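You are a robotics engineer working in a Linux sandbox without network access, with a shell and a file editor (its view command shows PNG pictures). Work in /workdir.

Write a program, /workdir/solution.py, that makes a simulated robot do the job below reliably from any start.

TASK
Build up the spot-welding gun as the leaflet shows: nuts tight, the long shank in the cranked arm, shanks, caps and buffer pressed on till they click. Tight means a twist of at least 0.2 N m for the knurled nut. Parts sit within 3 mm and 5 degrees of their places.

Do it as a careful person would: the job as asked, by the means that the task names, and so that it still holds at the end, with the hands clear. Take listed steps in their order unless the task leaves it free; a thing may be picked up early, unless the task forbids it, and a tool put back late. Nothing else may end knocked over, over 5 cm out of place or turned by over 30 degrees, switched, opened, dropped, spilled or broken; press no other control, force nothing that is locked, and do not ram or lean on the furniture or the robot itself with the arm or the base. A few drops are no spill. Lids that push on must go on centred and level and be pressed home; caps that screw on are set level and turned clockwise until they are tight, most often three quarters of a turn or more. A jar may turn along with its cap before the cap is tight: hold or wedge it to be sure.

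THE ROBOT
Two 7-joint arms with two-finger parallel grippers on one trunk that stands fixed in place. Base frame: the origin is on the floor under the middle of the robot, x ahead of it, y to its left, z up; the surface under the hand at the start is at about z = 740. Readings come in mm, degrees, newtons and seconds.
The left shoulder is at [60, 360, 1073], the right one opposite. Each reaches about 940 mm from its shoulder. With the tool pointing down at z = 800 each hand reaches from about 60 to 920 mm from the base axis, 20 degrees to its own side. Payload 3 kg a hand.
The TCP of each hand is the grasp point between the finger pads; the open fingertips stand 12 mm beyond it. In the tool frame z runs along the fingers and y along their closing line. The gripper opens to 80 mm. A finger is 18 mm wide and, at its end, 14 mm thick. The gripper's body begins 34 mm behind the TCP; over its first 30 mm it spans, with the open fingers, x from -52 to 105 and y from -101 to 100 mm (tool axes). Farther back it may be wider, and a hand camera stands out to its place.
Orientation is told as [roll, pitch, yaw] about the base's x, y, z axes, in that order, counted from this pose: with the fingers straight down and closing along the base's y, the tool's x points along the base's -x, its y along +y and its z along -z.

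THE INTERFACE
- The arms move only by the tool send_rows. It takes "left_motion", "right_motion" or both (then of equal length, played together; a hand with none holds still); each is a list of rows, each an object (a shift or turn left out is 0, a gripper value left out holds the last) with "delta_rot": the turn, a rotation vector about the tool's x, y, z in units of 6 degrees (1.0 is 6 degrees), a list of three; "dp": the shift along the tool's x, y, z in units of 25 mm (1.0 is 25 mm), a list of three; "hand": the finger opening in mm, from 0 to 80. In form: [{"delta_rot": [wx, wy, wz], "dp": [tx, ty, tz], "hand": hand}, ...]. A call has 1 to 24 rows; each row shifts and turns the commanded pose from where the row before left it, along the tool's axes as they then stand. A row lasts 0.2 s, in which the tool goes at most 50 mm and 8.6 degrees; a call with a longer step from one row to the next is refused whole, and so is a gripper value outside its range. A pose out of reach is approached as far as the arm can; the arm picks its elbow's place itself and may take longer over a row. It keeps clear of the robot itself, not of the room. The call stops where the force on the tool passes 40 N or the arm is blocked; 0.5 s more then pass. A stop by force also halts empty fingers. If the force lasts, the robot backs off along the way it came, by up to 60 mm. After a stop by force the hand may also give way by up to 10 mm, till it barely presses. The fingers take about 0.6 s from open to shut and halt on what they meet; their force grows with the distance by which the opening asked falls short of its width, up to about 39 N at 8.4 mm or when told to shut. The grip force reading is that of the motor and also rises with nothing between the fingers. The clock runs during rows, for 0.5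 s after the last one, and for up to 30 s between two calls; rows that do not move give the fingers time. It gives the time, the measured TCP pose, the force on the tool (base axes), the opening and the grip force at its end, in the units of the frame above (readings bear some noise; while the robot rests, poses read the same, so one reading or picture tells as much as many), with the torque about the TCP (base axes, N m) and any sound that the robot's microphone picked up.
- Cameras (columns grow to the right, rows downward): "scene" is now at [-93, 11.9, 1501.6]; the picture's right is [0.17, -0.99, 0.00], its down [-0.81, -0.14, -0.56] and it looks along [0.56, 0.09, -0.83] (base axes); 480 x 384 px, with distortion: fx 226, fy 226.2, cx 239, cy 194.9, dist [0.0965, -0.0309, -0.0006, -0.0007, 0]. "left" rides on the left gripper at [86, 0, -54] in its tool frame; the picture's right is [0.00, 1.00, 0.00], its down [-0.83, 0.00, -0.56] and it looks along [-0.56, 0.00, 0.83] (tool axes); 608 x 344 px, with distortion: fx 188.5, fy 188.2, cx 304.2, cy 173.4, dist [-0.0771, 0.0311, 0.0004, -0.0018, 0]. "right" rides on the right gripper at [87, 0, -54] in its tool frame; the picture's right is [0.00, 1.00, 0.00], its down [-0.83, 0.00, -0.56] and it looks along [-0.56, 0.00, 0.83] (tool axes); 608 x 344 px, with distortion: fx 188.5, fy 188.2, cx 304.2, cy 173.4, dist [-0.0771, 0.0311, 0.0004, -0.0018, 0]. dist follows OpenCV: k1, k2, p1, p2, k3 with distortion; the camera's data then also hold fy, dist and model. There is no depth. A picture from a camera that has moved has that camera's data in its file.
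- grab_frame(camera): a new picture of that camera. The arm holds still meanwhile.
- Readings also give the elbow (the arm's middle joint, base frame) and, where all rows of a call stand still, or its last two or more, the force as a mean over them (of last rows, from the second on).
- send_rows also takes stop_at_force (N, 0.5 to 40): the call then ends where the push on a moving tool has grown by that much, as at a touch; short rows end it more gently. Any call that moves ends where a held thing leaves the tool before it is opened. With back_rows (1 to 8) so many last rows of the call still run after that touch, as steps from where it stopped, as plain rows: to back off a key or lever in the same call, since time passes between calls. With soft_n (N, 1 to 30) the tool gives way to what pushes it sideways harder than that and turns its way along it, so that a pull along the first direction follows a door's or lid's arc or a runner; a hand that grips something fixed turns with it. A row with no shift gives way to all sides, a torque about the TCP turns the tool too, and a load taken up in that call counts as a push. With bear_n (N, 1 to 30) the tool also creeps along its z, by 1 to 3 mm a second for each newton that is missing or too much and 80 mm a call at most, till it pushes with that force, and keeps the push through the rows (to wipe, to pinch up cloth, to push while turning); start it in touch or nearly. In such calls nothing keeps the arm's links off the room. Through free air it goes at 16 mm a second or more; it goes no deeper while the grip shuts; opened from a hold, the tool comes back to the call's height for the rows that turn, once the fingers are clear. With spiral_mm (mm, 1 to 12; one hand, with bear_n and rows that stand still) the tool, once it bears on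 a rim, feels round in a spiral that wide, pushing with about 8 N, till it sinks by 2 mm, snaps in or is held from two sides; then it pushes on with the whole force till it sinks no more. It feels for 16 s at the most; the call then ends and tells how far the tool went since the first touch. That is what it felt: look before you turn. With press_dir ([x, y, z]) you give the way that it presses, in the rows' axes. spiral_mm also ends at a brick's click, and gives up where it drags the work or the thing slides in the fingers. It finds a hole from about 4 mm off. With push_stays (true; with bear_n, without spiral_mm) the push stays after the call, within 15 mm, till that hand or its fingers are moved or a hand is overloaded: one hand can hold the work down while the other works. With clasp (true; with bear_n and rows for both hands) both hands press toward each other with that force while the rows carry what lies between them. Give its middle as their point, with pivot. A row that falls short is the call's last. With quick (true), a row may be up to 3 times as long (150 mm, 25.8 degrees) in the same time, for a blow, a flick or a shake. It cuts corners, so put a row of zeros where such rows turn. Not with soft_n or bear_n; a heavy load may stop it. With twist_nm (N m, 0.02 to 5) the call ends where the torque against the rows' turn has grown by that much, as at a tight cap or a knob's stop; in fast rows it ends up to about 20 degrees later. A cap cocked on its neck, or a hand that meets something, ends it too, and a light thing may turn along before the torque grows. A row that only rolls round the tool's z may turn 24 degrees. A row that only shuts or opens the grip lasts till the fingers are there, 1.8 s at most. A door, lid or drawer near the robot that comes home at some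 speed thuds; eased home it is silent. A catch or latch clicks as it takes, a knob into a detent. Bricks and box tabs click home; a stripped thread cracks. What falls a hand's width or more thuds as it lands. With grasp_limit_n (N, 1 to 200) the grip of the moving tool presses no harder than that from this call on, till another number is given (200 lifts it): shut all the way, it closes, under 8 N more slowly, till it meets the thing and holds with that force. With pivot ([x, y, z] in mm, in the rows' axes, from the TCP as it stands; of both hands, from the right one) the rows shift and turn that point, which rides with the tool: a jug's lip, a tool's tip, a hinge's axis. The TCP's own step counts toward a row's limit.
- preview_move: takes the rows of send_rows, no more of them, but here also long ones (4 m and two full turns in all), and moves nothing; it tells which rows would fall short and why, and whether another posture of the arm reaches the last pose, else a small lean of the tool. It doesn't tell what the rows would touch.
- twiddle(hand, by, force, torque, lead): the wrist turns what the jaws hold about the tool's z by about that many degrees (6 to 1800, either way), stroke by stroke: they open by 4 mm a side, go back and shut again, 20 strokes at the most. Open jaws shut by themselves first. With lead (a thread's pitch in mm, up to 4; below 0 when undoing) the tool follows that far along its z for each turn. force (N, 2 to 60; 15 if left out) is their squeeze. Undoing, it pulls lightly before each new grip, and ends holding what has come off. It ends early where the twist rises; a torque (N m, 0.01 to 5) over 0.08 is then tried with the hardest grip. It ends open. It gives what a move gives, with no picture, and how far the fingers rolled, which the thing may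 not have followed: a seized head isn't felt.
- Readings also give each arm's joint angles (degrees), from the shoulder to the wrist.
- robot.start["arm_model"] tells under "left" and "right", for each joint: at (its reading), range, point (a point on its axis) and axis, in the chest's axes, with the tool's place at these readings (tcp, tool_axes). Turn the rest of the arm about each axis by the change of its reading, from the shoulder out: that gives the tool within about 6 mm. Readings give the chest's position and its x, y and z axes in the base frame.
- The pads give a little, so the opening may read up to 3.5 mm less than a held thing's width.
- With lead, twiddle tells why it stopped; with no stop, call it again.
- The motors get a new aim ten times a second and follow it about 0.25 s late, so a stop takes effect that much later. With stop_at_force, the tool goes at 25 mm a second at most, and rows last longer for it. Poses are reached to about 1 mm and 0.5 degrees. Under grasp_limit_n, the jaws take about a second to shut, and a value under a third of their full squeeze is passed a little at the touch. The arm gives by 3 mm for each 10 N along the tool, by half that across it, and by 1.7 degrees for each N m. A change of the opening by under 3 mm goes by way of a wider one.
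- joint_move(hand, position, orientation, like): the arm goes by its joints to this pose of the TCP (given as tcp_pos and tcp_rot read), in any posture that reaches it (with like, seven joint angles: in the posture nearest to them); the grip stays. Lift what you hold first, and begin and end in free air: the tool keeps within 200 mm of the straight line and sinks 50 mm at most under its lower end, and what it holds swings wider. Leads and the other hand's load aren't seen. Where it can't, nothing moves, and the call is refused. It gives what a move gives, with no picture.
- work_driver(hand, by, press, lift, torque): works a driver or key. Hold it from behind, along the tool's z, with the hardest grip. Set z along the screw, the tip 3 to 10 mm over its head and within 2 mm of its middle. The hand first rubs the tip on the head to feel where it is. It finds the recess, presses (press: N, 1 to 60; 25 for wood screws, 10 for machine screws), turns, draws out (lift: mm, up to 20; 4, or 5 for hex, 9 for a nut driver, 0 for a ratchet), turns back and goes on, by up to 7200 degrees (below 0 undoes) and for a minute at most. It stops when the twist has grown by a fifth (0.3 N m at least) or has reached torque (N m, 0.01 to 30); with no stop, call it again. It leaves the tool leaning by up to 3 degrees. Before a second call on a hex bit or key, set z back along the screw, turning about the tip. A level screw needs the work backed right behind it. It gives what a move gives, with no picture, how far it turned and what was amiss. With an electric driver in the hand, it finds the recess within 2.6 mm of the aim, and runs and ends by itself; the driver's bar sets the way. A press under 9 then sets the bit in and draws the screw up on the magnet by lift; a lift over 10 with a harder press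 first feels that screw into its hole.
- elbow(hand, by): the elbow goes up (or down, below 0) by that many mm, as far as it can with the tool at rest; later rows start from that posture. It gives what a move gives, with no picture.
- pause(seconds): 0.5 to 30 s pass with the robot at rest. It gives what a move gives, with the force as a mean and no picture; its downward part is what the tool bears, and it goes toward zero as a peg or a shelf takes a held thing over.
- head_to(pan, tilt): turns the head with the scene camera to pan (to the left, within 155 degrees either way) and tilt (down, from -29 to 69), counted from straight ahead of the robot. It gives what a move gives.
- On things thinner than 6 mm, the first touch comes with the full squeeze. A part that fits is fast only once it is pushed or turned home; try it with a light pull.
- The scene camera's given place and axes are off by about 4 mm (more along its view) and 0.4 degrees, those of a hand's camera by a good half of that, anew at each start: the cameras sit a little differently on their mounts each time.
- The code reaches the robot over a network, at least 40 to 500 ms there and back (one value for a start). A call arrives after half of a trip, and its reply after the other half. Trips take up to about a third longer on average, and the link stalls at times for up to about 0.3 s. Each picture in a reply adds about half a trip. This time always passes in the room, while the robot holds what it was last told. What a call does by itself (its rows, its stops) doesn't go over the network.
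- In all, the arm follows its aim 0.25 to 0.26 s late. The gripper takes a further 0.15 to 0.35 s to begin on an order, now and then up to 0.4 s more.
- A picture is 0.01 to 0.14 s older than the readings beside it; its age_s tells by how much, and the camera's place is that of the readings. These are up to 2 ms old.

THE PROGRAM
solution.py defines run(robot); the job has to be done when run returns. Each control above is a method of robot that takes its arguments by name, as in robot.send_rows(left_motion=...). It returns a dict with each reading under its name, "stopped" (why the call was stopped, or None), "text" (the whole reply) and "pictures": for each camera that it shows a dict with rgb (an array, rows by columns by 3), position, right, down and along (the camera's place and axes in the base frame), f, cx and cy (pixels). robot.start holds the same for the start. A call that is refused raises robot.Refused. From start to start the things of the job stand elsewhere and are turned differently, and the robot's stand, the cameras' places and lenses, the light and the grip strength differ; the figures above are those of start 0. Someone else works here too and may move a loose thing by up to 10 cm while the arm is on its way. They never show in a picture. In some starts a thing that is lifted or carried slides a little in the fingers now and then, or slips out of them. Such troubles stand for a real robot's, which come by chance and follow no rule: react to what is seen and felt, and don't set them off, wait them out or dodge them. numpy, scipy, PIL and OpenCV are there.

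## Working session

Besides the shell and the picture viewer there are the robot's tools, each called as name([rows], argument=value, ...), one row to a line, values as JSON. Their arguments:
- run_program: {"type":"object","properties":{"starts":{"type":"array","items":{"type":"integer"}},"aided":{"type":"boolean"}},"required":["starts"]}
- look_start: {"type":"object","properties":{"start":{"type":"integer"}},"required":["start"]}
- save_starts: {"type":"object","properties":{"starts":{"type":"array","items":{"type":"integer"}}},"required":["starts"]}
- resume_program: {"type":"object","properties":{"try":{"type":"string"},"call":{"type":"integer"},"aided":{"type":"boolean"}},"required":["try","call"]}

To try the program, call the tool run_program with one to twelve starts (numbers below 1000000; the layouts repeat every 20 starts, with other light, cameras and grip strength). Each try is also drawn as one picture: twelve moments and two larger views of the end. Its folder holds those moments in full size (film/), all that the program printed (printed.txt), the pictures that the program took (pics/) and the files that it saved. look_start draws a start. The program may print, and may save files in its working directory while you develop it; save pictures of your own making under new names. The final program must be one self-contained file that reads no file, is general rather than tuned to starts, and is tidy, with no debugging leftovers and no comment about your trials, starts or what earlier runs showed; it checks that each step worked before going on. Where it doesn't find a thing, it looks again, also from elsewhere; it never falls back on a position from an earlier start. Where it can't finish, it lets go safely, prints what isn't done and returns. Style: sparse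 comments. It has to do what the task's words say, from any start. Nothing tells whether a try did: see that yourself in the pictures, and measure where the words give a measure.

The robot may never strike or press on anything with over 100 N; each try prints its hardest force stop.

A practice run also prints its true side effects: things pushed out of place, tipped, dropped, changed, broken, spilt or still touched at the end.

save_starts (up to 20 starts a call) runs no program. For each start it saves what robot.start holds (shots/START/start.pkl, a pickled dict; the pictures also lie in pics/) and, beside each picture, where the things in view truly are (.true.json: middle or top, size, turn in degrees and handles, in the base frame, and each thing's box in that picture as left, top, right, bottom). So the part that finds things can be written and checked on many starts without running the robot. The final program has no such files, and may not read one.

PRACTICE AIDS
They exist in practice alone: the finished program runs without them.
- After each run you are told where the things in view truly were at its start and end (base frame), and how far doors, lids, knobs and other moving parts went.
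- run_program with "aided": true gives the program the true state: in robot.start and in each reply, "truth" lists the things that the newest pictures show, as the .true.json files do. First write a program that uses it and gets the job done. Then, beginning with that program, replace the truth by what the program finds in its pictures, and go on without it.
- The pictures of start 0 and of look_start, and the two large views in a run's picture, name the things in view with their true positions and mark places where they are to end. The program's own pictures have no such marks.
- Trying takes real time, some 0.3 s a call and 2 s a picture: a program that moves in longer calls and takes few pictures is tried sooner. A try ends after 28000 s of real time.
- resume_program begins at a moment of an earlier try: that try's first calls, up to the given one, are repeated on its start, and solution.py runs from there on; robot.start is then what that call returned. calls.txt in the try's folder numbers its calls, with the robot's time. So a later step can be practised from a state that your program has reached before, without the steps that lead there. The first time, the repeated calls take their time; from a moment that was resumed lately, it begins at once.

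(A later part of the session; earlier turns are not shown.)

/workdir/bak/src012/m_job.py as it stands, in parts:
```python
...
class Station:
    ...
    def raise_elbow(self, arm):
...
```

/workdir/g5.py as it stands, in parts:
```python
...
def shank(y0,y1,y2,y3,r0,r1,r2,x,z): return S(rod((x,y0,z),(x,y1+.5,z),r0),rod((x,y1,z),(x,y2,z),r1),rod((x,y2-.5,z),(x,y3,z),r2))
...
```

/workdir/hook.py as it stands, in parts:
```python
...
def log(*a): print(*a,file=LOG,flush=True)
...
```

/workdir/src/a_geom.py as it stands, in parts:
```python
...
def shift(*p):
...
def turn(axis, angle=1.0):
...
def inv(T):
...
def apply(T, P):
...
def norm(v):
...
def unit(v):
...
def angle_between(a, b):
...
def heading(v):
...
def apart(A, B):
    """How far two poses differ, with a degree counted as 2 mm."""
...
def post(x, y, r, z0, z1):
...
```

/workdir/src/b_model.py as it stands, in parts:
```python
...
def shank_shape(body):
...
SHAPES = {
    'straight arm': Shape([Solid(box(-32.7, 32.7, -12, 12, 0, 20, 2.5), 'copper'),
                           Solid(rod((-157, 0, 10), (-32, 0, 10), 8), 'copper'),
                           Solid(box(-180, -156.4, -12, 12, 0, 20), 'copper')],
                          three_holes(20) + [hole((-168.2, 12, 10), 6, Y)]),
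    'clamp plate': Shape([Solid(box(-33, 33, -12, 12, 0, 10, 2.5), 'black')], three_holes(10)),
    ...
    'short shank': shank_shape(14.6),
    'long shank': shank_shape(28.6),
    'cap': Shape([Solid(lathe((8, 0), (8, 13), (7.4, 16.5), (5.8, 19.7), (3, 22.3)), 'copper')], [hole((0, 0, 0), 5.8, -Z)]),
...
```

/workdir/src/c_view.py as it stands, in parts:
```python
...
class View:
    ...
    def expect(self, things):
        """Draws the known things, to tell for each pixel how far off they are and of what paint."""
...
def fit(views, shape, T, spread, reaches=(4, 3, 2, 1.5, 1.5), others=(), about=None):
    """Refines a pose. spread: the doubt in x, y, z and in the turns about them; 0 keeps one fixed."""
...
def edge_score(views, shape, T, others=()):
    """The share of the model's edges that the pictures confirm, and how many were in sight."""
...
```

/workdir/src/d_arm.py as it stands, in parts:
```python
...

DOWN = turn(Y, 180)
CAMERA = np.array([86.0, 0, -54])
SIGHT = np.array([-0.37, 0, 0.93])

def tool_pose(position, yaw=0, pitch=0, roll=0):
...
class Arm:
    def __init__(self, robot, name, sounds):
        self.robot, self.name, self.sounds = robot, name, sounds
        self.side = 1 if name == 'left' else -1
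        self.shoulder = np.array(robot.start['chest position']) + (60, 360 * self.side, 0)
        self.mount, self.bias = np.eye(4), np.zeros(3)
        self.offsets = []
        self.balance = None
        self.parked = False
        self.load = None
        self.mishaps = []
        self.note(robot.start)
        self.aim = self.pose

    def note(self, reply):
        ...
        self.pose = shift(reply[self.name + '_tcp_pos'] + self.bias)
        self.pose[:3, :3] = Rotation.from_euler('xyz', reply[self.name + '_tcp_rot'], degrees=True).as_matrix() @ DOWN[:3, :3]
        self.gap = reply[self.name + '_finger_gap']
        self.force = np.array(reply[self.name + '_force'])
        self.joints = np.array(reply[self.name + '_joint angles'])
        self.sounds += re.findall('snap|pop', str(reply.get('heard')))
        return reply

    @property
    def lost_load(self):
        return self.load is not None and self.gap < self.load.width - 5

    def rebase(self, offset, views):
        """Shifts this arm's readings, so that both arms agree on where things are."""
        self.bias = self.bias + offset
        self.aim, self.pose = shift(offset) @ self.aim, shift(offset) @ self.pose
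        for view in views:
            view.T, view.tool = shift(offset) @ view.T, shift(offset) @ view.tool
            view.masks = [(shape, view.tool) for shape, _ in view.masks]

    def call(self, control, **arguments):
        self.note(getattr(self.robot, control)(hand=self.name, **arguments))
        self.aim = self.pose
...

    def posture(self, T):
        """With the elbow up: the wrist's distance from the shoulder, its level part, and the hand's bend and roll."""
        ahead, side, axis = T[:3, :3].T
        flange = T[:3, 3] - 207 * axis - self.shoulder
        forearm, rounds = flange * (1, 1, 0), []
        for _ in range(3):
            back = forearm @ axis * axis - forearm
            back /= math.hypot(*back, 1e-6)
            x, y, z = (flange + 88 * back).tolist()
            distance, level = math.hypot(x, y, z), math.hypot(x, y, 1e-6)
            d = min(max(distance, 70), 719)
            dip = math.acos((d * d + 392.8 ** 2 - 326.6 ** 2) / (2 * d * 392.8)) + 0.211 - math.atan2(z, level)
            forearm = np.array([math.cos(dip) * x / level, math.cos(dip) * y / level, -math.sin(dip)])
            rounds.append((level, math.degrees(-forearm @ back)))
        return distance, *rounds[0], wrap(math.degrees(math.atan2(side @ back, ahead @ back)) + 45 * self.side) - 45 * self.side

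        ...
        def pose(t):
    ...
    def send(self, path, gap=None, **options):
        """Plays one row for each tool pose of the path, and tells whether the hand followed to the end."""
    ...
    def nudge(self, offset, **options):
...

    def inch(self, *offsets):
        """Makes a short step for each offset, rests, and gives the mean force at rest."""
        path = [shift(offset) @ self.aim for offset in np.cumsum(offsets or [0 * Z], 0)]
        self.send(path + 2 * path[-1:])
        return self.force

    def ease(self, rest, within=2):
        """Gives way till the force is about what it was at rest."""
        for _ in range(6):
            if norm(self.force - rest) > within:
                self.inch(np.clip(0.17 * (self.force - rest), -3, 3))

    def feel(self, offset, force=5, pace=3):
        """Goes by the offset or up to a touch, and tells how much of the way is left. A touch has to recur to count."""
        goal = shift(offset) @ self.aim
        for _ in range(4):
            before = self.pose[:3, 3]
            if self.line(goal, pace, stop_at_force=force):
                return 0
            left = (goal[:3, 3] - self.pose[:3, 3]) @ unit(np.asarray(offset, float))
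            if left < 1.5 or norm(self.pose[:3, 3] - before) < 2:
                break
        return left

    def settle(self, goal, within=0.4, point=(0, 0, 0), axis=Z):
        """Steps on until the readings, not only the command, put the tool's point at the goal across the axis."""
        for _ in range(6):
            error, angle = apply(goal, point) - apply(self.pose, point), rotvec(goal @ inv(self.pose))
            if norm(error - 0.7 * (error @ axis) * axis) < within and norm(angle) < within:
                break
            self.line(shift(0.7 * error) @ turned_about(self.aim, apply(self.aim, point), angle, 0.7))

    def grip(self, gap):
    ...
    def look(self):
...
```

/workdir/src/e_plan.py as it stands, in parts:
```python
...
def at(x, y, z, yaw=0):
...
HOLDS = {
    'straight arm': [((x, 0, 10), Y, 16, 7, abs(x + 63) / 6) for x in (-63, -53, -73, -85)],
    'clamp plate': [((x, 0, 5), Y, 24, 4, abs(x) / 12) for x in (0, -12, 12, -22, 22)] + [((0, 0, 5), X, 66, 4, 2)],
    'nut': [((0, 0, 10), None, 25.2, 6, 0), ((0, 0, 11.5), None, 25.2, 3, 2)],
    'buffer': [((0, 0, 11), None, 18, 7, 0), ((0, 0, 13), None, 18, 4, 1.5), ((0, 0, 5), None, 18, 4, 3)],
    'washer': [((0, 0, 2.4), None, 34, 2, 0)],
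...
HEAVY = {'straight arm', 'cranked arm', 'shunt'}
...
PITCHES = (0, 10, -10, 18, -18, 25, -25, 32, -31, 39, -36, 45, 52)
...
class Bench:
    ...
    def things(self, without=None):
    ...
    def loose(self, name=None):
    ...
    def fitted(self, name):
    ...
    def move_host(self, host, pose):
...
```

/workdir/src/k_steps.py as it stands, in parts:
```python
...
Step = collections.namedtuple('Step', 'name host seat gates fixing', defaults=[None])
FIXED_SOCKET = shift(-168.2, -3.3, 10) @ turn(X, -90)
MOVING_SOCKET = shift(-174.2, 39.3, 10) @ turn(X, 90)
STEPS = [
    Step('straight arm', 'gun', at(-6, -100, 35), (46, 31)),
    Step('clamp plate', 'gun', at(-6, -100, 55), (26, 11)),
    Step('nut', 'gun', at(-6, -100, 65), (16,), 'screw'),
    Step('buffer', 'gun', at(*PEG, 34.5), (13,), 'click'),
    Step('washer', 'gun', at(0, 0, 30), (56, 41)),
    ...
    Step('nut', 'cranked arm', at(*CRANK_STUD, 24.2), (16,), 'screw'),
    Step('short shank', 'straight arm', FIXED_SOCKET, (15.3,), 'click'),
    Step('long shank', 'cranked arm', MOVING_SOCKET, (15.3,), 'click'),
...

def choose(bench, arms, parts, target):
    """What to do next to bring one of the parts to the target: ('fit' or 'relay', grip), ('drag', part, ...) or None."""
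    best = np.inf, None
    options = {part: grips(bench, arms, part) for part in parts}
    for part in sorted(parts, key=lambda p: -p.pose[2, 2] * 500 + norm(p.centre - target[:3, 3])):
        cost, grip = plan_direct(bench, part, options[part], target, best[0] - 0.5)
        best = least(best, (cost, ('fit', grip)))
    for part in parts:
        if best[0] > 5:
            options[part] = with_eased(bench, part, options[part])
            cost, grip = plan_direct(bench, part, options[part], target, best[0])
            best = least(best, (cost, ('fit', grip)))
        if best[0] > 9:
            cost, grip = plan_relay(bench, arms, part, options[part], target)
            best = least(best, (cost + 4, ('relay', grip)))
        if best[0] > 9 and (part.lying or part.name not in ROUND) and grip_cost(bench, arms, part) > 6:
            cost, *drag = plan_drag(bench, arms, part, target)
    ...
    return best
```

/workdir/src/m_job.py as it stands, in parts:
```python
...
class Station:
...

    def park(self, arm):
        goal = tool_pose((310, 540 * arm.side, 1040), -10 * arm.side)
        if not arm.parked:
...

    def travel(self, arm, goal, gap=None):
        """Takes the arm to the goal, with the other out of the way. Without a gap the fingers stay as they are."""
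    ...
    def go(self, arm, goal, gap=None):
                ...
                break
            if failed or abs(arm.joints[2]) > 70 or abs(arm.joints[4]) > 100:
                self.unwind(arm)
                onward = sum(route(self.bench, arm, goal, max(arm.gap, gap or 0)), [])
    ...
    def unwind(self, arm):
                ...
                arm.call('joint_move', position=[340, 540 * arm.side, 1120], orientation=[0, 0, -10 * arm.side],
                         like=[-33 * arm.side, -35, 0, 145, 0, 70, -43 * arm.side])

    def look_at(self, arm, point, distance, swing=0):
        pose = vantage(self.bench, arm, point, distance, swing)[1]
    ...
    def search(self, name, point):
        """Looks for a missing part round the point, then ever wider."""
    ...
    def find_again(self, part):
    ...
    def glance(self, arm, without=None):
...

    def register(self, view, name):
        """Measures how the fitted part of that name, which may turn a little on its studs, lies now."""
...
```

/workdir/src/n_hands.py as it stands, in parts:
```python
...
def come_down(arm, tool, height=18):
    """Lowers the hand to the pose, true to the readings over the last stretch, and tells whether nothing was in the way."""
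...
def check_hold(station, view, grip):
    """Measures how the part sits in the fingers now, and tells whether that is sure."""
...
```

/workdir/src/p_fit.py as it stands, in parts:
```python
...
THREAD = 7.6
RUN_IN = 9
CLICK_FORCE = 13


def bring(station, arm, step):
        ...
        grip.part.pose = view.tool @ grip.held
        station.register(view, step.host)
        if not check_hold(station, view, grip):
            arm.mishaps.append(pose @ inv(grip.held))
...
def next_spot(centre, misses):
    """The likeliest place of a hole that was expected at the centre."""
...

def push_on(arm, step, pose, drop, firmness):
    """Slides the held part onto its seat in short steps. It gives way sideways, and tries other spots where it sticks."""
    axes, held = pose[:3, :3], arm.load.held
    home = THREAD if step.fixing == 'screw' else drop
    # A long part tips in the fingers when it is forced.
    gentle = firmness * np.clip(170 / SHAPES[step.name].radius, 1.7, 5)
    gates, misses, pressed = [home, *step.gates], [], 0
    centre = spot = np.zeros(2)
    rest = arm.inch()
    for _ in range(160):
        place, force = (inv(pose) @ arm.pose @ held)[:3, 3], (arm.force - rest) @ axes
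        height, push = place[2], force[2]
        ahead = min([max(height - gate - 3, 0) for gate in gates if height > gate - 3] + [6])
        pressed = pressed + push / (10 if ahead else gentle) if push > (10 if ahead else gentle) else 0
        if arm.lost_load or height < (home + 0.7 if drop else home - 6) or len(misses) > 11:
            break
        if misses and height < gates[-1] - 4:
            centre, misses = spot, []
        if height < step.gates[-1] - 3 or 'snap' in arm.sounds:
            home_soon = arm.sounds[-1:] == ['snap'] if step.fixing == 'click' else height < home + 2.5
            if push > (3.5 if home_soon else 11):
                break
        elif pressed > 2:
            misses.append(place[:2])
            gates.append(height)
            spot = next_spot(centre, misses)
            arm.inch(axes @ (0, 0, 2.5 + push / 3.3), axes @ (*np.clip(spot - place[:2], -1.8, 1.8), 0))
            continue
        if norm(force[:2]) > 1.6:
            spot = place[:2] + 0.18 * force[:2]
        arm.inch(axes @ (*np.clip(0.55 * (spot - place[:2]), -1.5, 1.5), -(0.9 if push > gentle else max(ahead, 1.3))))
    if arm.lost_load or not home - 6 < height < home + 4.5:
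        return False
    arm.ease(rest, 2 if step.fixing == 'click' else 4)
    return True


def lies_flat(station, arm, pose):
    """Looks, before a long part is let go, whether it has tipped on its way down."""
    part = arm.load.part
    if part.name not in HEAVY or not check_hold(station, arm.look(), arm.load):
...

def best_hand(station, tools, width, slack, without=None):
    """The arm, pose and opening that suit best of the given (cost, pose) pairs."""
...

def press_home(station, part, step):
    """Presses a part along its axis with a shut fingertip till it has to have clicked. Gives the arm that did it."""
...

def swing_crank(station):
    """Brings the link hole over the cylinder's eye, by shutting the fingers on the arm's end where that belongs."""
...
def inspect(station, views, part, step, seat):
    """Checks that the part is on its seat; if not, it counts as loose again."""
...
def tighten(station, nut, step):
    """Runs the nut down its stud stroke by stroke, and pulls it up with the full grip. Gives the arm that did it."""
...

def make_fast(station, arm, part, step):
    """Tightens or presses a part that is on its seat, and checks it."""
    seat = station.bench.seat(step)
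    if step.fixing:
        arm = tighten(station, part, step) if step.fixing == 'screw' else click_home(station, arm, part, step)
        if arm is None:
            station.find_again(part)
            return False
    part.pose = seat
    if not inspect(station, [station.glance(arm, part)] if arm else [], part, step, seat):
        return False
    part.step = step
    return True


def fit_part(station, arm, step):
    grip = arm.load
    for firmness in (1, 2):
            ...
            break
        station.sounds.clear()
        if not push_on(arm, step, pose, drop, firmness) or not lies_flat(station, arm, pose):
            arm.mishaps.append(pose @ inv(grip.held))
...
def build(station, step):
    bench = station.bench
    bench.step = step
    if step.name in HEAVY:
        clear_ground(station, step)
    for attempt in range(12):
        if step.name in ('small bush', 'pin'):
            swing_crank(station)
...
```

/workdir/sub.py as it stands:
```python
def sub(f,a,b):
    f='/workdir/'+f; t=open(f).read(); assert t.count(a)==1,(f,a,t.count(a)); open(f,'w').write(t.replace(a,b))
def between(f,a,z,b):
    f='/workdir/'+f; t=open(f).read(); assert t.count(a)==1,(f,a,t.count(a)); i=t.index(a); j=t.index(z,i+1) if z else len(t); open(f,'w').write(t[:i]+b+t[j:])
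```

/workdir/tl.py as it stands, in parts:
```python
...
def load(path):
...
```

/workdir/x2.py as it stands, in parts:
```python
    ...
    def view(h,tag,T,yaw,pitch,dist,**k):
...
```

View /workdir/v/a.png

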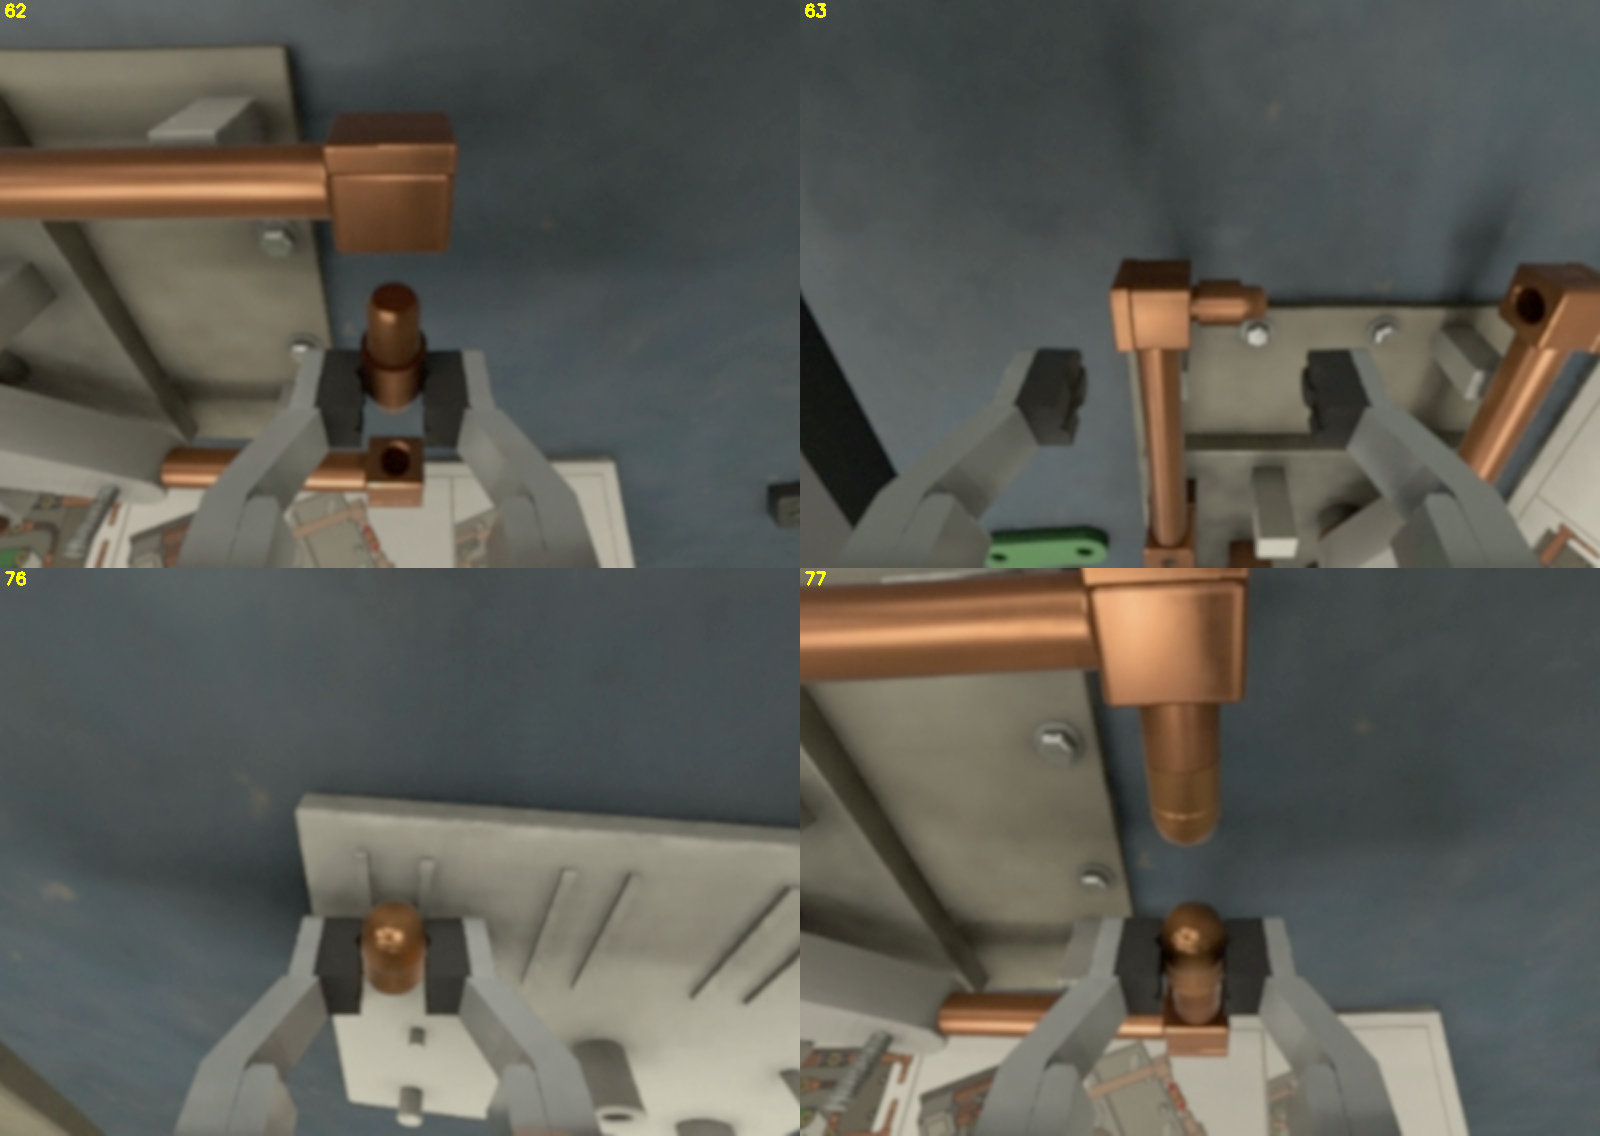

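```bash
cd /workdir; grep -h "^ !pull\|^ !gripped" runs/016_start*/log.txt | sed 's/\[[-0-9. ]* \([-0-9.]*\)\]/\1/g' | cut -c1-420; grep -h "heard" runs/015*/log.txt | sed "s/.*'heard': //" | cut -c1-60 | sort | uniq -c | sort -rn | head -20
```

```text
 !gripped 30 15.4 [] 0.7
 !pull 0.8/-0.0 1.8/-0.8 BACK 1.6/1.4 0.7/1.1 -0.2/1.2 -1.2/1.0 -1.6/2.2 -1.8/3.6 -2.7/5.1 -3.0/5.3 -3.8/7.6
 !gripped 30 15.3 [] -0.5
 !pull 0.2/-0.4 1.0/-2.7snap 1.1/-4.7 1.2/-4.6 1.7/-6.4 2.2/-6.0 5.5/0.2pop BACK 4.4/0.1 3.3/-0.4 2.6/1.4 1.8/0.6 1.5/0.9 0.8/1.2 0.6/1.8 -0.3/0.0 -1.2/2.2 -1.2/2.1 -1.9/2.3snap -2.0/5.5 -2.1/7.2
 !gripped 30 15.0 [] -0.1
 !pull 0.9/-0.8 2.5/-0.1 BACK 1.2/-0.4 0.1/-1.3 -0.9/-0.6 -1.5/0.6 -2.0/0.7 -2.2/2.3 -2.8/4.0 -3.4/2.7snap -3.4/2.5 -3.6/5.4 -3.7/8.0
 !gripped 30 15.1 [] -0.5
 !pull 0.2/-4.3snap 0.3/-6.1 0.4/-7.7 0.5/-7.0 1.1/-9.3 2.3/-9.0 5.6/-2.7pop BACK 5.5/-0.9 4.5/0.1 4.2/0.2 2.9/0.1 1.8/-0.1 0.9/-0.5 1.0/-0.4 -0.2/-0.6 -0.4/0.9 -0.9/3.1 -1.2/3.2 -1.9/2.3snap -2.0/5.9 -2.1/7.6
 !gripped 30 15.5 [] 0.1
 !pull 1.0/2.3 2.0/1.1 BACK 1.9/0.9 0.1/0.8 -1.0/2.4 -1.8/1.2 -2.8/1.4 -3.6/1.8 -4.2/3.7 -4.4/3.4 -4.8/1.2snap -5.0/4.9 -5.2/8.3
 !gripped 30 14.9 ['pop'] -0.4
 !pull 0.9/-0.6 2.9/0.1 3.4/0.2 4.0/-0.5 5.5/0.9 BACK 4.9/1.5 3.9/1.3 2.2/0.1 2.0/0.4 1.1/1.5 0.0/0.4 -0.1/-0.3 -0.7/1.0 -1.1/1.4 -1.1/3.0 -1.7/4.1 -1.8/3.8 -2.5/6.5snap
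     29 'snap'}
      7 'snap pop'}
      5 'pop'}
      2 'thud'}
```

```bash
cd /workdir && for f in runs/01[1256]_*/log.txt; do awk -v f=$f '/^STEP/{s=$2} /heard/{ h=$0; sub(/.*heard.: /,"",h); if (s!=3 && s<16 || (s==3 && h ~ /pop/)) print f, s, h}' $f; done | cut -c1-120; for f in runs/015_*/log.txt; do awk -v f=$f '/^STEP/{s=$2} s==3 && /push|press|fast/ {printf "%s | ", $0} END{print ""}' $f; done | cut -c1-200; cat drops.py; python drops.py | cut -c1-220
```

```text
runs/011_start0/log.txt 8 'thud'}
runs/011_start4/log.txt 6 'thud'}
runs/012_start13/log.txt 12 'pop'}
runs/012_start15/log.txt 3 'pop'}
runs/012_start16/log.txt 4 'thud'}
runs/012_start18/log.txt 13 'thud'}
runs/012_start18/log.txt 13 'thud'}
runs/015_start23/log.txt 6 'thud'}
runs/015_start27/log.txt 8 'thud'}
  push calls 16 at [0.2 0.8 1.4] drop 0 misses  ['snap'] pitch 0 |   fast ['snap'] | 
  push calls 19 at [0.4 0.6 1.3] drop 0 misses  ['snap'] pitch 0 |   fast ['snap'] | 
  push calls 15 at [0.4 0.3 1.0] drop 0 misses  ['snap'] pitch 10 |   fast ['snap'] | 
  push calls 14 at [-0.0 0.8 1.4] drop 0 misses  ['snap'] pitch 0 |   fast ['snap'] | 
  push calls 12 at [-0.0 0.4 1.3] drop 0 misses  ['snap'] pitch 10 |   fast ['snap'] | 
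  push calls 17 at [0.4 0.8 1.6] drop 0 misses  ['snap'] pitch 10 |   fast ['snap'] | 
  push calls 19 at [-0.3 0.7 1.3] drop 0 misses  ['snap'] pitch 0 |   fast ['snap'] | 
  push calls 15 at [-0.5 0.5 1.8] drop 0 misses  ['snap'] pitch 0 |   fast ['snap'] | 
  push calls 17 at [-0.4 0.5 1.4] drop 0 misses  ['snap'] pitch 18 |   fast ['snap'] | 
  push calls 15 at [0.6 -0.1 1.2] drop 0 misses  ['snap'] pitch 45 |   fast ['snap'] | 
  push calls 15 at [0.4 0.6 0.9] drop 0 misses  ['snap'] pitch 18 |   fast ['snap'] | 
from dev import *
import re,os
for f in sorted(_g.glob('runs/01[2-9]*/log.txt')) if (_g:=__import__('glob')) else []:
    run=f.split('/')[1]; L=open(f).read().split('\n'); step=None; pic=0; held=False; t0=0; lifts=0; out=[]
    if not os.path.exists(f'runs/{run}/survey.pkl'): continue
    gun=pickle.load(open(f'runs/{run}/survey.pkl','rb'))['gun']
    for i,l in enumerate(L):
        if l.startswith('STEP'): step=re.sub(r' t[\d.]+ pic.*','',l)[5:]
        m=re.match(r'    \[\d+\] pic (\d+)',l)
        if m: pic=int(m[1])
        m=re.match(r'    \[\d+\] ([lr]) \S+ .*?t([\d.]+) \[([^]]*)\].* gap ([\d.-]+)',l)
        if m: t,pos,gap=float(m[2]),np.array(m[3].split(),float),float(m[4])
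        if l.startswith('  take'): held=True; t0=t; p0=pos; g0=gap; lifts+=1
        elif held and m and gap>g0+3: held=False
        elif held and m and gap<g0-5:
            held=False; name=step.split(' ',1)[1]; res=''
            for k in range(pic+1,pic+6):
                try: T=pickle.load(open(f'runs/{run}/p{k:03d}.pkl','rb')).get('truth') or []
                except Exception: break
                ts=[x for x in T if 'centre' in x and all(w in x['name'].split() for w in name.split())]
                if ts:
                    x=min(ts,key=lambda x:norm(np.array(x['centre'])[:2]-pos[:2])); res=f"p{k} gun{apply(inv(gun),x['centre']).round()} tilt {x['tilt']}"; break
            out.append(f"   {step:16s} +{t-t0:.0f}s moved {norm(pos-p0):.0f} tcp gun{apply(inv(gun),pos).round()} -> {res}")
    print(run,'lifts',lifts); print('\n'.join(out)) if out else 0
012_start12 lifts 44
012_start13 lifts 30
   12 nut           +13s moved 307 tcp gun[ 46. -88. 118.] -> p102 gun[  -8. -101.   72.] tilt 0
   12 nut           +11s moved 175 tcp gun[ 55. -82. 123.] -> p153 gun[ 32. -28.  32.] tilt 90
012_start14 lifts 30
012_start15 lifts 14
   0 straight arm   +73s moved 121 tcp gun[ -72. -101.  106.] -> p24 gun[ -80. -100.   47.] tilt 2
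012_start16 lifts 12
   0 straight arm   +4s moved 180 tcp gun[ -70. -103.  120.] -> p23 gun[-118. -214.    9.] tilt 0
   4 washer         +5s moved 273 tcp gun[  0.  -2. 122.] -> p45 gun[42. 27. 21.] tilt 180
012_start17 lifts 42
012_start18 lifts 38
   12 nut           +5s moved 308 tcp gun[177. -39. 110.] -> p96 gun[  67. -132.    8.] tilt 7
012_start19 lifts 26
013_start10 lifts 12
013_start12 lifts 14
013_start14 lifts 12
013_start15 lifts 14
   0 straight arm   +151s moved 121 tcp gun[-73. -99.  84.] -> p42 gun[ -79. -101.   47.] tilt 2
   0 straight arm   +3s moved 50 tcp gun[-101. -100.  103.] -> p52 gun[ -79. -101.   45.] tilt 0
   0 straight arm   +2s moved 54 tcp gun[-100. -100.  105.] -> p62 gun[ -79. -101.   45.] tilt 0
   0 straight arm   +3s moved 53 tcp gun[ -99. -101.  103.] -> p83 gun[ -79. -102.   45.] tilt 0
   0 straight arm   +2s moved 61 tcp gun[-102. -101.  111.] -> 
013_start17 lifts 12
013_start19 lifts 8
013_start5 lifts 12
013_start9 lifts 10
015_start21 lifts 11
015_start22 lifts 14
   0 straight arm   +2s moved 87 tcp gun[ -18. -224.  100.] -> p23 gun[ -28. -212.   10.] tilt 0
015_start23 lifts 18
   6 cranked arm    +1s moved 53 tcp gun[-357. -217.   69.] -> p48 gun[-390. -197.   20.] tilt 0
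   6 cranked arm    +4s moved 318 tcp gun[-143.   -4.  114.] -> p53 gun[-300. -125.   20.] tilt 0
015_start24 lifts 21
015_start25 lifts 27
   1 clamp plate    +2s moved 82 tcp gun[-238.   20.   98.] -> p33 gun[-242.   21.    5.] tilt 180
   19 cap           +2s moved 42 tcp gun[-177.   -1.   94.] -> 
015_start27 lifts 20
   8 small bush     +2s moved 112 tcp gun[248. 101. 136.] -> p67 gun[198.   3.   7.] tilt 180
015_start29 lifts 6
   4 washer         +5s moved 246 tcp gun[  1.  -0. 123.] -> p45 gun[115. -13.  22.] tilt 0
015_start30 lifts 23
015_start33 lifts 22
015_start38 lifts 18
015_start39 lifts 23
016_start23 lifts 13
016_start24 lifts 12
   4 washer         +6s moved 287 tcp gun[ -1.  -1. 124.] -> p33 gun[123.  18.  22.] tilt 180
016_start30 lifts 12
016_start33 lifts 12
```

```bash
cd /workdir && python - <<'E'
from sub import *
# ---- arm
sub('src/d_arm.py',"""        self.mishaps = []
        self.note(robot.start)
        self.aim = self.pose
""","""        self.mishaps = []
        self.note(robot.start)
        self.aim, self.rest = self.pose, self.force
""")
sub('src/d_arm.py',"""    def rebase(self""","""    @property
    def elbow_sag(self):
        \"\"\"How far the elbow has swung out of the upright plane through shoulder and wrist.\"\"\"
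        normal = unit(np.cross(Z, apply(self.pose, -207 * Z) - self.shoulder))
        return abs((self.reply[self.name + '_elbow'] - self.shoulder) @ normal)

    def rebase(self""")
between('src/d_arm.py',"    def inch(self","    def feel(self",'''    def inch(self, *offsets):
        """Makes a short step for each offset, rests, and gives the mean force at rest, less the tare."""
        path = [shift(offset) @ self.aim for offset in np.cumsum(offsets or [0 * Z], 0)]
        self.send(path + 2 * path[-1:])
        return self.force - self.rest

    def tare(self):
        self.inch()
        self.rest = self.force

    def ease(self, within=2):
        """Gives way till it hardly pushes."""
        for _ in range(6):
            if norm(self.force - self.rest) > within:
                self.inch(np.clip(0.17 * (self.force - self.rest), -3, 3))

    def press(self, offset, force):
        """Creeps by the offset. Tells whether it met that force, or a click, on the way."""
        goal, direction, heard, push = self.pose[:3, 3] + offset, unit(offset), len(self.sounds), 0
        for _ in range(30):
            left = (goal - self.pose[:3, 3]) @ direction
            if left < 0.4:
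                break
            push = -self.inch(min(left, 0.7 if push > 1.5 else 1.3) * direction) @ direction
            if push > force or self.sounds[heard:]:
                return True
        return False

    def squeeze(self, force, gap=0):
        self.send([self.aim] * 5, gap, grasp_limit_n=force)

''')
sub('src/d_arm.py',"""DOWN = turn(Y, 180)
""","""DOWN = turn(Y, 180)
FULL_GRIP = 200
""")
# ---- travelling
sub('src/m_job.py',"""            if failed or abs(arm.joints[2]) > 70 or abs(arm.joints[4]) > 100:
""","""            if arm.elbow_sag > 65 and not arm.lost_load:
                arm.raise_elbow()
            if failed or abs(arm.joints[2]) > 80 or abs(arm.joints[4]) > 100:
""")
sub('src/m_job.py',"""                         like=[-33 * arm.side, -35, 0, 145, 0, 70, -43 * arm.side])
""","""                         like=[-33 * arm.side, -35, 0, 145, 0, 70, -43 * arm.side])
            arm.raise_elbow()
""")
sub('src/d_arm.py',"""    def posture(self""","""    def raise_elbow(self):
        with contextlib.suppress(self.robot.Refused):
            self.call('elbow', by=200)

    def posture(self""")
E
python - <<'E'
import re,glob,numpy as np
# how far do q3 go in the logs
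for f in sorted(glob.glob('/workdir/runs/015_*/log.txt')):
    q=[(l.split()[1],[int(x) for x in re.search(r' q\[([^]]*)\]',l)[1].split()]) for l in open(f) if ' q[' in l and l.startswith('    [')]
    print(f.split('/')[-2],{h:(min(x[2] for a,x in q if a==h),max(x[2] for a,x in q if a==h),min(x[4] for a,x in q if a==h),max(x[4] for a,x in q if a==h)) for h in 'lr'})
E
grep -h "unwind\|travel failed" runs/015*/log.txt | cut -c1-200
```

```text
015_start21 {'l': (-25, 55, -50, 36), 'r': (-24, 28, -30, 7)}
015_start22 {'l': (-25, 132, -67, 71), 'r': (-46, 50, -62, 29)}
015_start23 {'l': (-124, 64, -51, 62), 'r': (-144, 56, -50, 59)}
015_start24 {'l': (-70, 74, -71, 58), 'r': (-143, 22, -83, 64)}
015_start25 {'l': (-43, 131, -66, 97), 'r': (-112, 135, -104, 43)}
015_start27 {'l': (-34, 36, -87, 36), 'r': (-50, 5, -40, 44)}
015_start29 {'l': (-23, 60, -54, 11), 'r': (-21, 29, -33, 4)}
015_start30 {'l': (-29, 128, -56, 60), 'r': (-56, 30, -42, 40)}
015_start33 {'l': (-28, 48, -44, 23), 'r': (-19, 52, -51, 10)}
015_start38 {'l': (-19, 135, -92, 25), 'r': (-33, 45, -56, 16)}
015_start39 {'l': (-30, 63, -60, 18), 'r': (-20, 63, -65, 20)}
 !travel failed right [446.8 110.1 858.5] [322.5 58.3 840.6] None
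 !unwind left [-60.4 -28.1 118.2 148.3 56.7 30.0 7.9]
 !unwind left [-68.7 -15.2 78.5 161.2 35.5 26.5 -25.0]
 !unwind left [-70.8 16.2 73.8 151.2 -34.3 28.5 25.0]
 !travel failed left [568.6 181.6 864.3] [327.6 496.5 808.6] None
 !travel failed left [568.6 181.9 864.9] [540.7 282.5 854.2] stopped in row 12 (left hand): the held thing left the tool; the commanded pose is now the measured one
 !unwind left [38.4 22.4 -73.0 143.2 38.6 36.1 45.1]
 !unwind right [76.5 26.6 -5.9 110.1 -47.0 65.8 -47.7]
 !travel failed right [338.1 157.3 783.5] [358.4 147.0 910.4] None
 !unwind right [136.1 19.4 -73.8 145.7 35.1 33.5 24.2]
 !unwind right [97.1 59.2 -136.5 159.6 37.8 74.6 -78.7]
 !unwind right [128.2 -33.9 -100.8 153.3 -63.1 38.2 67.4]
 !unwind right [158.3 -51.5 -111.0 115.8 -58.8 58.4 32.8]
 !unwind right [153.3 -69.6 -101.0 114.7 -75.3 71.9 -142.0]
 !travel failed left [446.6 196.2 861.1] [568.1 426.7 839.0] None
 !unwind right [-157.8 67.9 128.8 158.2 -46.9 82.4 -4.7]
 !unwind right [156.1 -65.2 -95.5 134.5 -74.8 69.2 -19.1]
 !unwind right [163.5 -83.5 -91.7 92.0 -83.7 87.8 35.5]
 !travel failed right [503.1 238.4 852.7] [584.9 66.8 909.1] None
 !unwind right [163.6 -82.5 -90.9 91.6 -82.6 88.6 35.8]
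 !unwind right [163.6 -93.2 -95.9 125.3 -96.0 87.0 49.4]
 !unwind right [163.7 -64.7 -102.6 123.0 -73.9 66.6 44.4]
 !unwind right [163.5 -65.0 -101.4 126.0 -75.3 66.9 -27.4]
 !unwind right [164.0 -48.8 -109.9 127.1 -62.5 53.0 112.8]
 !unwind left [-59.8 45.9 72.7 127.6 -58.6 53.5 -146.7]
 !unwind left [-49.7 31.8 73.0 132.9 -44.2 46.3 -32.9]
 !unwind left [-133.8 -31.5 125.9 119.1 35.1 46.9 -23.5]
 !travel failed left [525.6 364.3 807.9] [547.4 365.1 835.0] stopped in row 3 (left hand): the held thing left the tool; the commanded pose is now the measured one
 !unwind left [-130.5 -44.2 126.6 112.9 30.0 76.1 -26.5]
 !unwind left [-62.8 28.0 73.4 139.1 -43.3 40.8 -129.1]
 !unwind right [-117.8 -53.3 130.5 84.1 43.4 62.7 -22.0]
 !unwind right [131.0 -54.1 -110.5 105.9 -57.4 64.4 33.3]
 !unwind right [88.8 -28.3 -84.5 150.5 -45.3 42.2 32.1]
 !unwind right [132.7 -41.8 -107.7 133.8 -58.2 48.9 39.4]
 !unwind right [122.0 -21.6 -95.5 146.7 -22.4 65.0 18.8]
 !unwind right [120.4 -22.3 -78.7 155.2 -39.9 36.1 28.3]
 !unwind right [163.1 -54.9 -101.4 123.8 -64.5 62.7 40.4]
 !unwind left [-42.3 -21.0 71.4 154.0 25.5 52.0 -19.3]
 !unwind left [-63.6 28.8 74.2 139.0 -44.0 41.3 -128.5]
 !unwind right [-100.9 13.1 107.4 153.3 -23.8 32.8 -52.0]
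 !unwind right [128.1 -57.6 -99.9 134.0 -70.9 61.7 -22.6]
 !unwind right [122.6 -29.2 -81.0 155.3 -48.3 40.5 -35.3]
 !unwind right [163.7 -54.5 -101.8 123.9 -63.6 62.6 -29.5]
 !unwind left [-120.8 -26.4 114.9 144.8 89.0 50.5 42.5]
 !unwind left [-65.4 33.5 76.6 138.0 -49.3 45.5 -124.8]
 !unwind left [-118.6 -23.1 119.6 135.3 33.5 37.8 -23.8]
 !travel failed left [806.0 232.4 842.9] [846.4 -7.8 876.7] None
 !travel failed left [547.6 90.2 861.2] [547.3 90.0 862.7] stopped in row 8 (left hand): the held thing left the tool; the commanded pose is now the measured one
 !unwind left [-140.0 -61.6 112.2 90.4 59.5 70.6 39.7]
 !unwind left [-112.1 -35.3 120.3 124.2 44.3 45.7 28.3]
 !unwind left [-162.7 63.1 132.2 158.9 -42.7 78.0 -8.5]
 !travel failed left [595.5 77.5 875.7] [631.6 269.0 774.4] stopped in row 3 (left hand): the force on the tool passed its limit at 40 N (the readings are from after the stop); the commanded pose is n
 !travel failed left [399.1 0.5 787.8] [630.4 269.1 777.6] stopped in row 3 (left hand): the force on the tool passed its limit at 47 N (the readings are from after the stop); the commanded pose is no
 !travel failed left [595.6 77.1 875.0] [630.7 269.0 776.3] stopped in row 3 (left hand): the force on the tool passed its limit at 50 N (the readings are from after the stop); the commanded pose is n
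 !travel failed left [399.3 0.4 787.0] [630.6 269.0 777.2] stopped in row 3 (left hand): the force on the tool passed its limit at 41 N (the readings are from after the stop); the commanded pose is no
 !travel failed left [596.1 76.9 875.9] [632.2 269.0 775.0] stopped in row 3 (left hand): the force on the tool passed its limit at 42 N (the readings are from after the stop); the commanded pose is n
 !travel failed left [399.8 0.1 787.9] [631.8 269.0 775.9] stopped in row 3 (left hand): the force on the tool passed its limit at 42 N (the readings are from after the stop); the commanded pose is no
 !travel failed left [595.8 77.0 874.2] [631.6 269.1 773.7] stopped in row 3 (left hand): the force on the tool passed its limit at 43 N (the readings are from after the stop); the commanded pose is n
 !travel failed left [399.4 0.3 786.3] [631.5 269.1 773.8] stopped in row 3 (left hand): the force on the tool passed its limit at 40 N (the readings are from after the stop); the commanded pose is no
 !travel failed left [595.1 77.4 874.3] [631.3 268.8 773.1] stopped in row 3 (left hand): the force on the tool passed its limit at 40 N (the readings are from after the stop); the commanded pose is n
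 !travel failed left [398.9 0.6 786.5] [631.3 268.8 773.1] stopped in row 3 (left hand): the force on the tool passed its limit at 40 N (the readings are from after the stop); the commanded pose is no
 !travel failed left [595.1 77.4 875.4] [631.1 269.3 774.5] stopped in row 3 (left hand): the force on the tool passed its limit at 41 N (the readings are from after the stop); the commanded pose is n
 !travel failed left [398.9 0.6 787.5] [631.1 269.3 774.5] stopped in row 3 (left hand): the force on the tool passed its limit at 40 N (the readings are from after the stop); the commanded pose is no
 !travel failed left [596.3 76.7 874.0] [632.8 268.7 773.2] stopped in row 3 (left hand): the force on the tool passed its limit at 42 N (the readings are from after the stop); the commanded pose is n
 !travel failed left [400.0 0.0 786.0] [632.2 269.0 773.7] stopped in row 3 (left hand): the force on the tool passed its limit at 41 N (the readings are from after the stop); the commanded pose is no
 !travel failed left [596.4 76.7 875.3] [632.5 268.9 773.9] stopped in row 3 (left hand): the force on the tool passed its limit at 40 N (the readings are from after the stop); the commanded pose is n
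 !travel failed left [400.1 -0.0 787.3] [632.4 268.9 774.1] stopped in row 3 (left hand): the force on the tool passed its limit at 41 N (the readings are from after the stop); the commanded pose is n
 !travel failed left [595.9 77.0 876.0] [631.9 268.9 776.4] stopped in row 3 (left hand): the force on the tool passed its limit at 48 N (the readings are from after the stop); the commanded pose is n
 !travel failed left [399.5 0.0 788.1] [631.8 268.9 776.4] stopped in row 3 (left hand): the force on the tool passed its limit at 40 N (the readings are from after the stop); the commanded pose is no
 !unwind left [-63.2 -5.6 78.6 149.8 10.3 31.6 -7.0]
 !travel failed left [597.1 76.3 875.0] [632.6 269.0 774.2] stopped in row 3 (left hand): the force on the tool passed its limit at 42 N (the readings are from after the stop); the commanded pose is n
 !travel failed left [400.8 -0.5 787.1] [631.6 269.0 776.8] stopped in row 3 (left hand): the force on the tool passed its limit at 49 N (the readings are from after the stop); the commanded pose is n
```

```bash
cd /workdir && python - <<'E'
from sub import *
f='src/p_fit.py'
sub(f,"CLICK_FORCE = 13\n","PINCH_FORCES = (3, 6, 9, 12, 15, 18)\n")
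between(f,"def push_on(","def lies_flat(",'''def push_on(arm, step, pose, drop, firmness):
    """Slides the held part onto its seat in short steps. It gives way sideways, and tries other spots where it sticks."""
    axes, held, heard = pose[:3, :3], arm.load.held, len(arm.sounds)
    home = THREAD if step.fixing == 'screw' else drop
    # A long part tips in the fingers when it is forced.
    gentle = firmness * np.clip(170 / SHAPES[step.name].radius, 1.7, 5)
    # The cranked arm swings away from a push on its socket.
    leeway = 9 if step.name in ELECTRODE else 6
    gates, misses, pressed, landed = [home, *step.gates], [], 0, 0
    centre = spot = np.zeros(2)
    arm.tare()
    for _ in range(160):
        place, force = (inv(pose) @ arm.pose @ held)[:3, 3], (arm.force - arm.rest) @ axes
        height, push, clicked = place[2], force[2], 'snap' in arm.sounds[heard:]
        ahead = min([max(height - gate - 3, 0) for gate in gates if height > gate - 3] + [6])
        pressed = pressed + push / (10 if ahead else gentle) if push > (10 if ahead else gentle) else 0
        if arm.lost_load or clicked or height < (home + 0.7 if drop else home - leeway) or len(misses) > 11:
            break
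        if misses and height < gates[-1] - 4:
            centre, misses = spot, []
        if height < step.gates[-1] - 3:
            if step.name in ELECTRODE:
                landed = landed + push / 3 if push > 2.4 + 0.3 * norm(force[:2]) else 0
            if landed > 1.7 or push > (3.5 if height < home + 2.5 and step.fixing != 'click' else 11):
                break
        elif pressed > 2:
            misses.append(place[:2])
            gates.append(height)
            spot = next_spot(centre, misses)
            arm.inch(axes @ (0, 0, 2.5 + push / 3.3), axes @ (*np.clip(spot - place[:2], -1.8, 1.8), 0))
            continue
        if norm(force[:2]) > 1.6:
            spot = place[:2] + 0.18 * force[:2]
        pace = 0 if landed else 0.9 if push > gentle or step.name in ELECTRODE and height < 4 else max(ahead, 1.3)
        arm.inch(axes @ (*np.clip(0.55 * (spot - place[:2]), -1.5, 1.5), -pace))
    if arm.lost_load or not (clicked or home - leeway < height < home + leeway - 1.5):
        return False
    arm.ease(2 if step.fixing == 'click' else 4)
    return True


''')
between(f,"def lies_flat(","def best_hand(",'''def lies_true(station, arm, pose):
    """Looks, before a long part is let go, whether it has tipped, and centres the cranked arm on its post."""
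    grip = arm.load
    part = grip.part
    if part.name not in HEAVY or not check_hold(station, arm.look(), grip):
        return True
    off = inv(pose) @ part.pose
    if off[2, 3] > 4 or angle_between(off[:3, 2], Z) > 5:
        return False
    if part.name == 'cranked arm' and (norm(off[:2, 3]) > 1 or abs(heading(off[:3, 0])) > 1.5):
        arm.nudge(2.5 * Z)
        arm.settle(pose @ inv(at(*off[:2, 3], 0, heading(off[:3, 0]))) @ inv(pose) @ arm.pose, 0.6, grip.held[:3, 3])
        arm.tare()
        arm.press(-5 * Z, 3)
    return True


''')
between(f,"def press_home(","def swing_crank(",'''def press_down(station, part, force):
    """Presses on the top of an upright part with a shut fingertip."""
    top = apply(part.pose, (0, 0, part.shape.points[:, 2].max()))
    tools = [(0, tool_pose(top + 8 * Z, yaw) @ shift(0, -7, -12)) for yaw in range(0, 360, 30)]
    arm, tool, _ = best_hand(station, tools, 0, (0,))
    if arm and station.travel(arm, shift(0, 0, 30) @ tool, 0):
        if come_down(arm, tool):
            arm.tare()
            arm.press(-16 * Z, force)
        arm.nudge(30 * Z)


def pinch(station, part, step):
    """Squeezes a shank or cap home against the back of its socket, so that the gun's arm bears no load, and leaves that
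    arm in its middle place. Tells whether the part was there."""
    bench, host = station.bench, station.bench.fitted(step.host)
    back = (inv(step.seat) @ SOCKETS[step.host])[2, 3] - 8.7
    width = part.shape.points[:, 2].max() - back - 0.7
    opening = min(width + 13, 80)

    def tools():
        seat = bench.seat(step)
        middle = apply(seat, (0, 0, back + width / 2 + 0.5))
        return [((pitch / 28) ** 2, tool_pose(middle, heading(seat[:3, 2]) + side, pitch) @ shift(0, 0, -6))
                for side in (90, -90) for pitch in PITCHES[:7]]

    arm, tool, _ = best_hand(station, tools(), opening, (0,), part)
    if arm is None or not station.travel(arm, shift(0, 0, 35) @ tool, opening):
        return False
    station.register(arm.look(), step.host)
    tool = min((T for _, T in tools()), key=lambda T: apart(T, tool))
    there = come_down(arm, tool, 20)
    if there:
        arm.tare()
        heard = len(arm.sounds)
        for force in PINCH_FORCES:
            arm.squeeze(force)
            there = arm.gap > width - 4
            if not there or station.clicks > 0 or 'snap' in arm.sounds[heard:]:
                break
        if there and step.host == 'cranked arm':
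            middle = bench.seat(MOUNTING[step.host])
            arm.press(((middle - host.pose) @ step.seat)[:3, 3] @ tool[:3, 1] * tool[:3, 1], 3)
            bench.move_host(host, middle)
        arm.squeeze(FULL_GRIP, opening)
    arm.nudge(35 * Z)
    return there


def reseat(station, shank):
    """Draws a shank a little way out, unless it is fast, and pushes it in again till it clicks."""
    axis, point = shank.pose[:3, 2], apply(shank.pose, (0, 0, HOLDS[shank.name][0][0][2] + 1))
    tools = [((pitch / 28) ** 2, tool_pose(point, heading(axis) + half, pitch) @ shift(0, 0, -8)) for half in (0, 180) for pitch in PITCHES[:7]]
    arm, tool, opening = best_hand(station, tools, 16, (12,), shank)
    if arm and station.travel(arm, shift(0, 0, 30) @ tool, opening):
        if come_down(arm, tool):
            arm.tare()
            arm.squeeze(4)
            arm.ease(1.5)
            arm.squeeze(FULL_GRIP)
            if not arm.press(4.5 * axis, 3.5):
                arm.press(-14 * axis, 7)
            arm.ease()
            arm.grip(opening)
        arm.nudge(30 * Z)


def click_home(station, part, step):
    """Presses till this step has brought one more click than pops; a cap may knock its shank loose."""
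    if step.name not in ELECTRODE:
        for _ in range(3):
            if station.clicks < 1:
                press_down(station, part, 14)
        return station.clicks > 0
    shanks = sorted((p for p in station.bench.parts if 'shank' in p.name and (p.step or p is part)),
                    key=lambda p: norm(p.centre - part.centre))
    for attempt in range(5):
        if attempt:
            reseat(station, shanks[-1 if attempt == 3 and 'pop' in station.sounds else 0])
        if (station.clicks < 1 or step.host == 'cranked arm') and not pinch(station, part, step):
            return False
        if station.clicks > 0:
            return True
    return False


''')
between(f,"def make_fast(","def fit_part(",'''def make_fast(station, arm, part, step):
    """Tightens or presses a part that is on its seat, and checks it."""
    if step.fixing == 'click':
        part.pose = station.bench.seat(step)
        fast = click_home(station, part, step)
    elif step.fixing == 'screw':
        fast = arm = tighten(station, part, step)
    if step.fixing and not fast:
        station.find_again(part)
        return False
    part.pose = station.bench.seat(step)
    if step.fixing == 'click' or inspect(station, [station.glance(arm, part)] if arm else [], part, step, part.pose):
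        part.step = step
    return part.step is step


''')
sub(f,"""        station.sounds.clear()
        if not push_on(arm, step, pose, drop, firmness) or not lies_flat(station, arm, pose):""","""        if not push_on(arm, step, pose, drop, firmness) or not lies_true(station, arm, pose):""")
sub(f,"""    bench.step = step
""","""    bench.step = step
    station.sounds.clear()
""")
sub(f,"if step.name in ('small bush', 'pin'):","if step.name in ('small bush', 'pin', 'long shank'):")
sub(f,"station.register(view, step.host)\n        if not check_hold","station.register(view, step.host, step.name in ELECTRODE)\n        if not check_hold")
sub('src/k_steps.py',"""FIXED_SOCKET = shift(-168.2, -3.3, 10) @ turn(X, -90)
MOVING_SOCKET = shift(-174.2, 39.3, 10) @ turn(X, 90)
""","""SOCKETS = {'straight arm': shift(-168.2, -3.3, 10) @ turn(X, -90), 'cranked arm': shift(-174.2, 39.3, 10) @ turn(X, 90)}
""")
between('src/k_steps.py',"    Step('short shank'","\n\ndef choose","""    Step('short shank', 'straight arm', SOCKETS['straight arm'], (15.3,), 'click'),
    Step('long shank', 'cranked arm', SOCKETS['cranked arm'], (15.3,), 'click'),
    Step('cap', 'straight arm', SOCKETS['straight arm'] @ shift(0, 0, 29.6), (7.5,), 'click'),
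    Step('cap', 'cranked arm', SOCKETS['cranked arm'] @ shift(0, 0, 42.9), (7.5,), 'click'),
]
KIT = [step.name for step in STEPS]
MOUNTING = {step.name: step for step in STEPS}
ELECTRODE = {'short shank', 'long shank', 'cap'}
""")
sub('src/b_model.py',"shank_shape(28.6)","shank_shape(28)")
between('src/m_job.py',"    def register(",None,'''    def register(self, view, name, end_on=False):
        """Measures how the fitted arm of that name lies now. Seen along its socket, only a shift across it can be told."""
        if name != 'gun':
            host = self.bench.fitted(name)
            view.expect(self.bench.things(host))
            spread, swings = ((0.5, 0, 0, 0, 0, 0), (0,)) if end_on else ((0.5, 0.5, 0, 0, 0, 2), (0, -2.5, 2.5))
            poses = [fit([view], host.shape, host.pose @ turn(Z, a), spread, (7, 5, 3, 2, 1.5), about=host.pose) for a in swings]
            self.bench.move_host(host, max(poses, key=lambda T: edge_score([view], host.shape, T)[0]))
''')
sub('src/m_job.py',"""    def park(self""","""    @property
    def clicks(self):
        return self.sounds.count('snap') - self.sounds.count('pop')

    def park(self""")
E
grep -n "inch()\|ease(" src/*.py
```

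```text
src/d_arm.py:165:        self.inch()
src/d_arm.py:168:    def ease(self, within=2):
src/p_fit.py:87:    arm.ease(2 if step.fixing == 'click' else 4)
src/p_fit.py:176:            arm.ease(1.5)
src/p_fit.py:180:            arm.ease()
```

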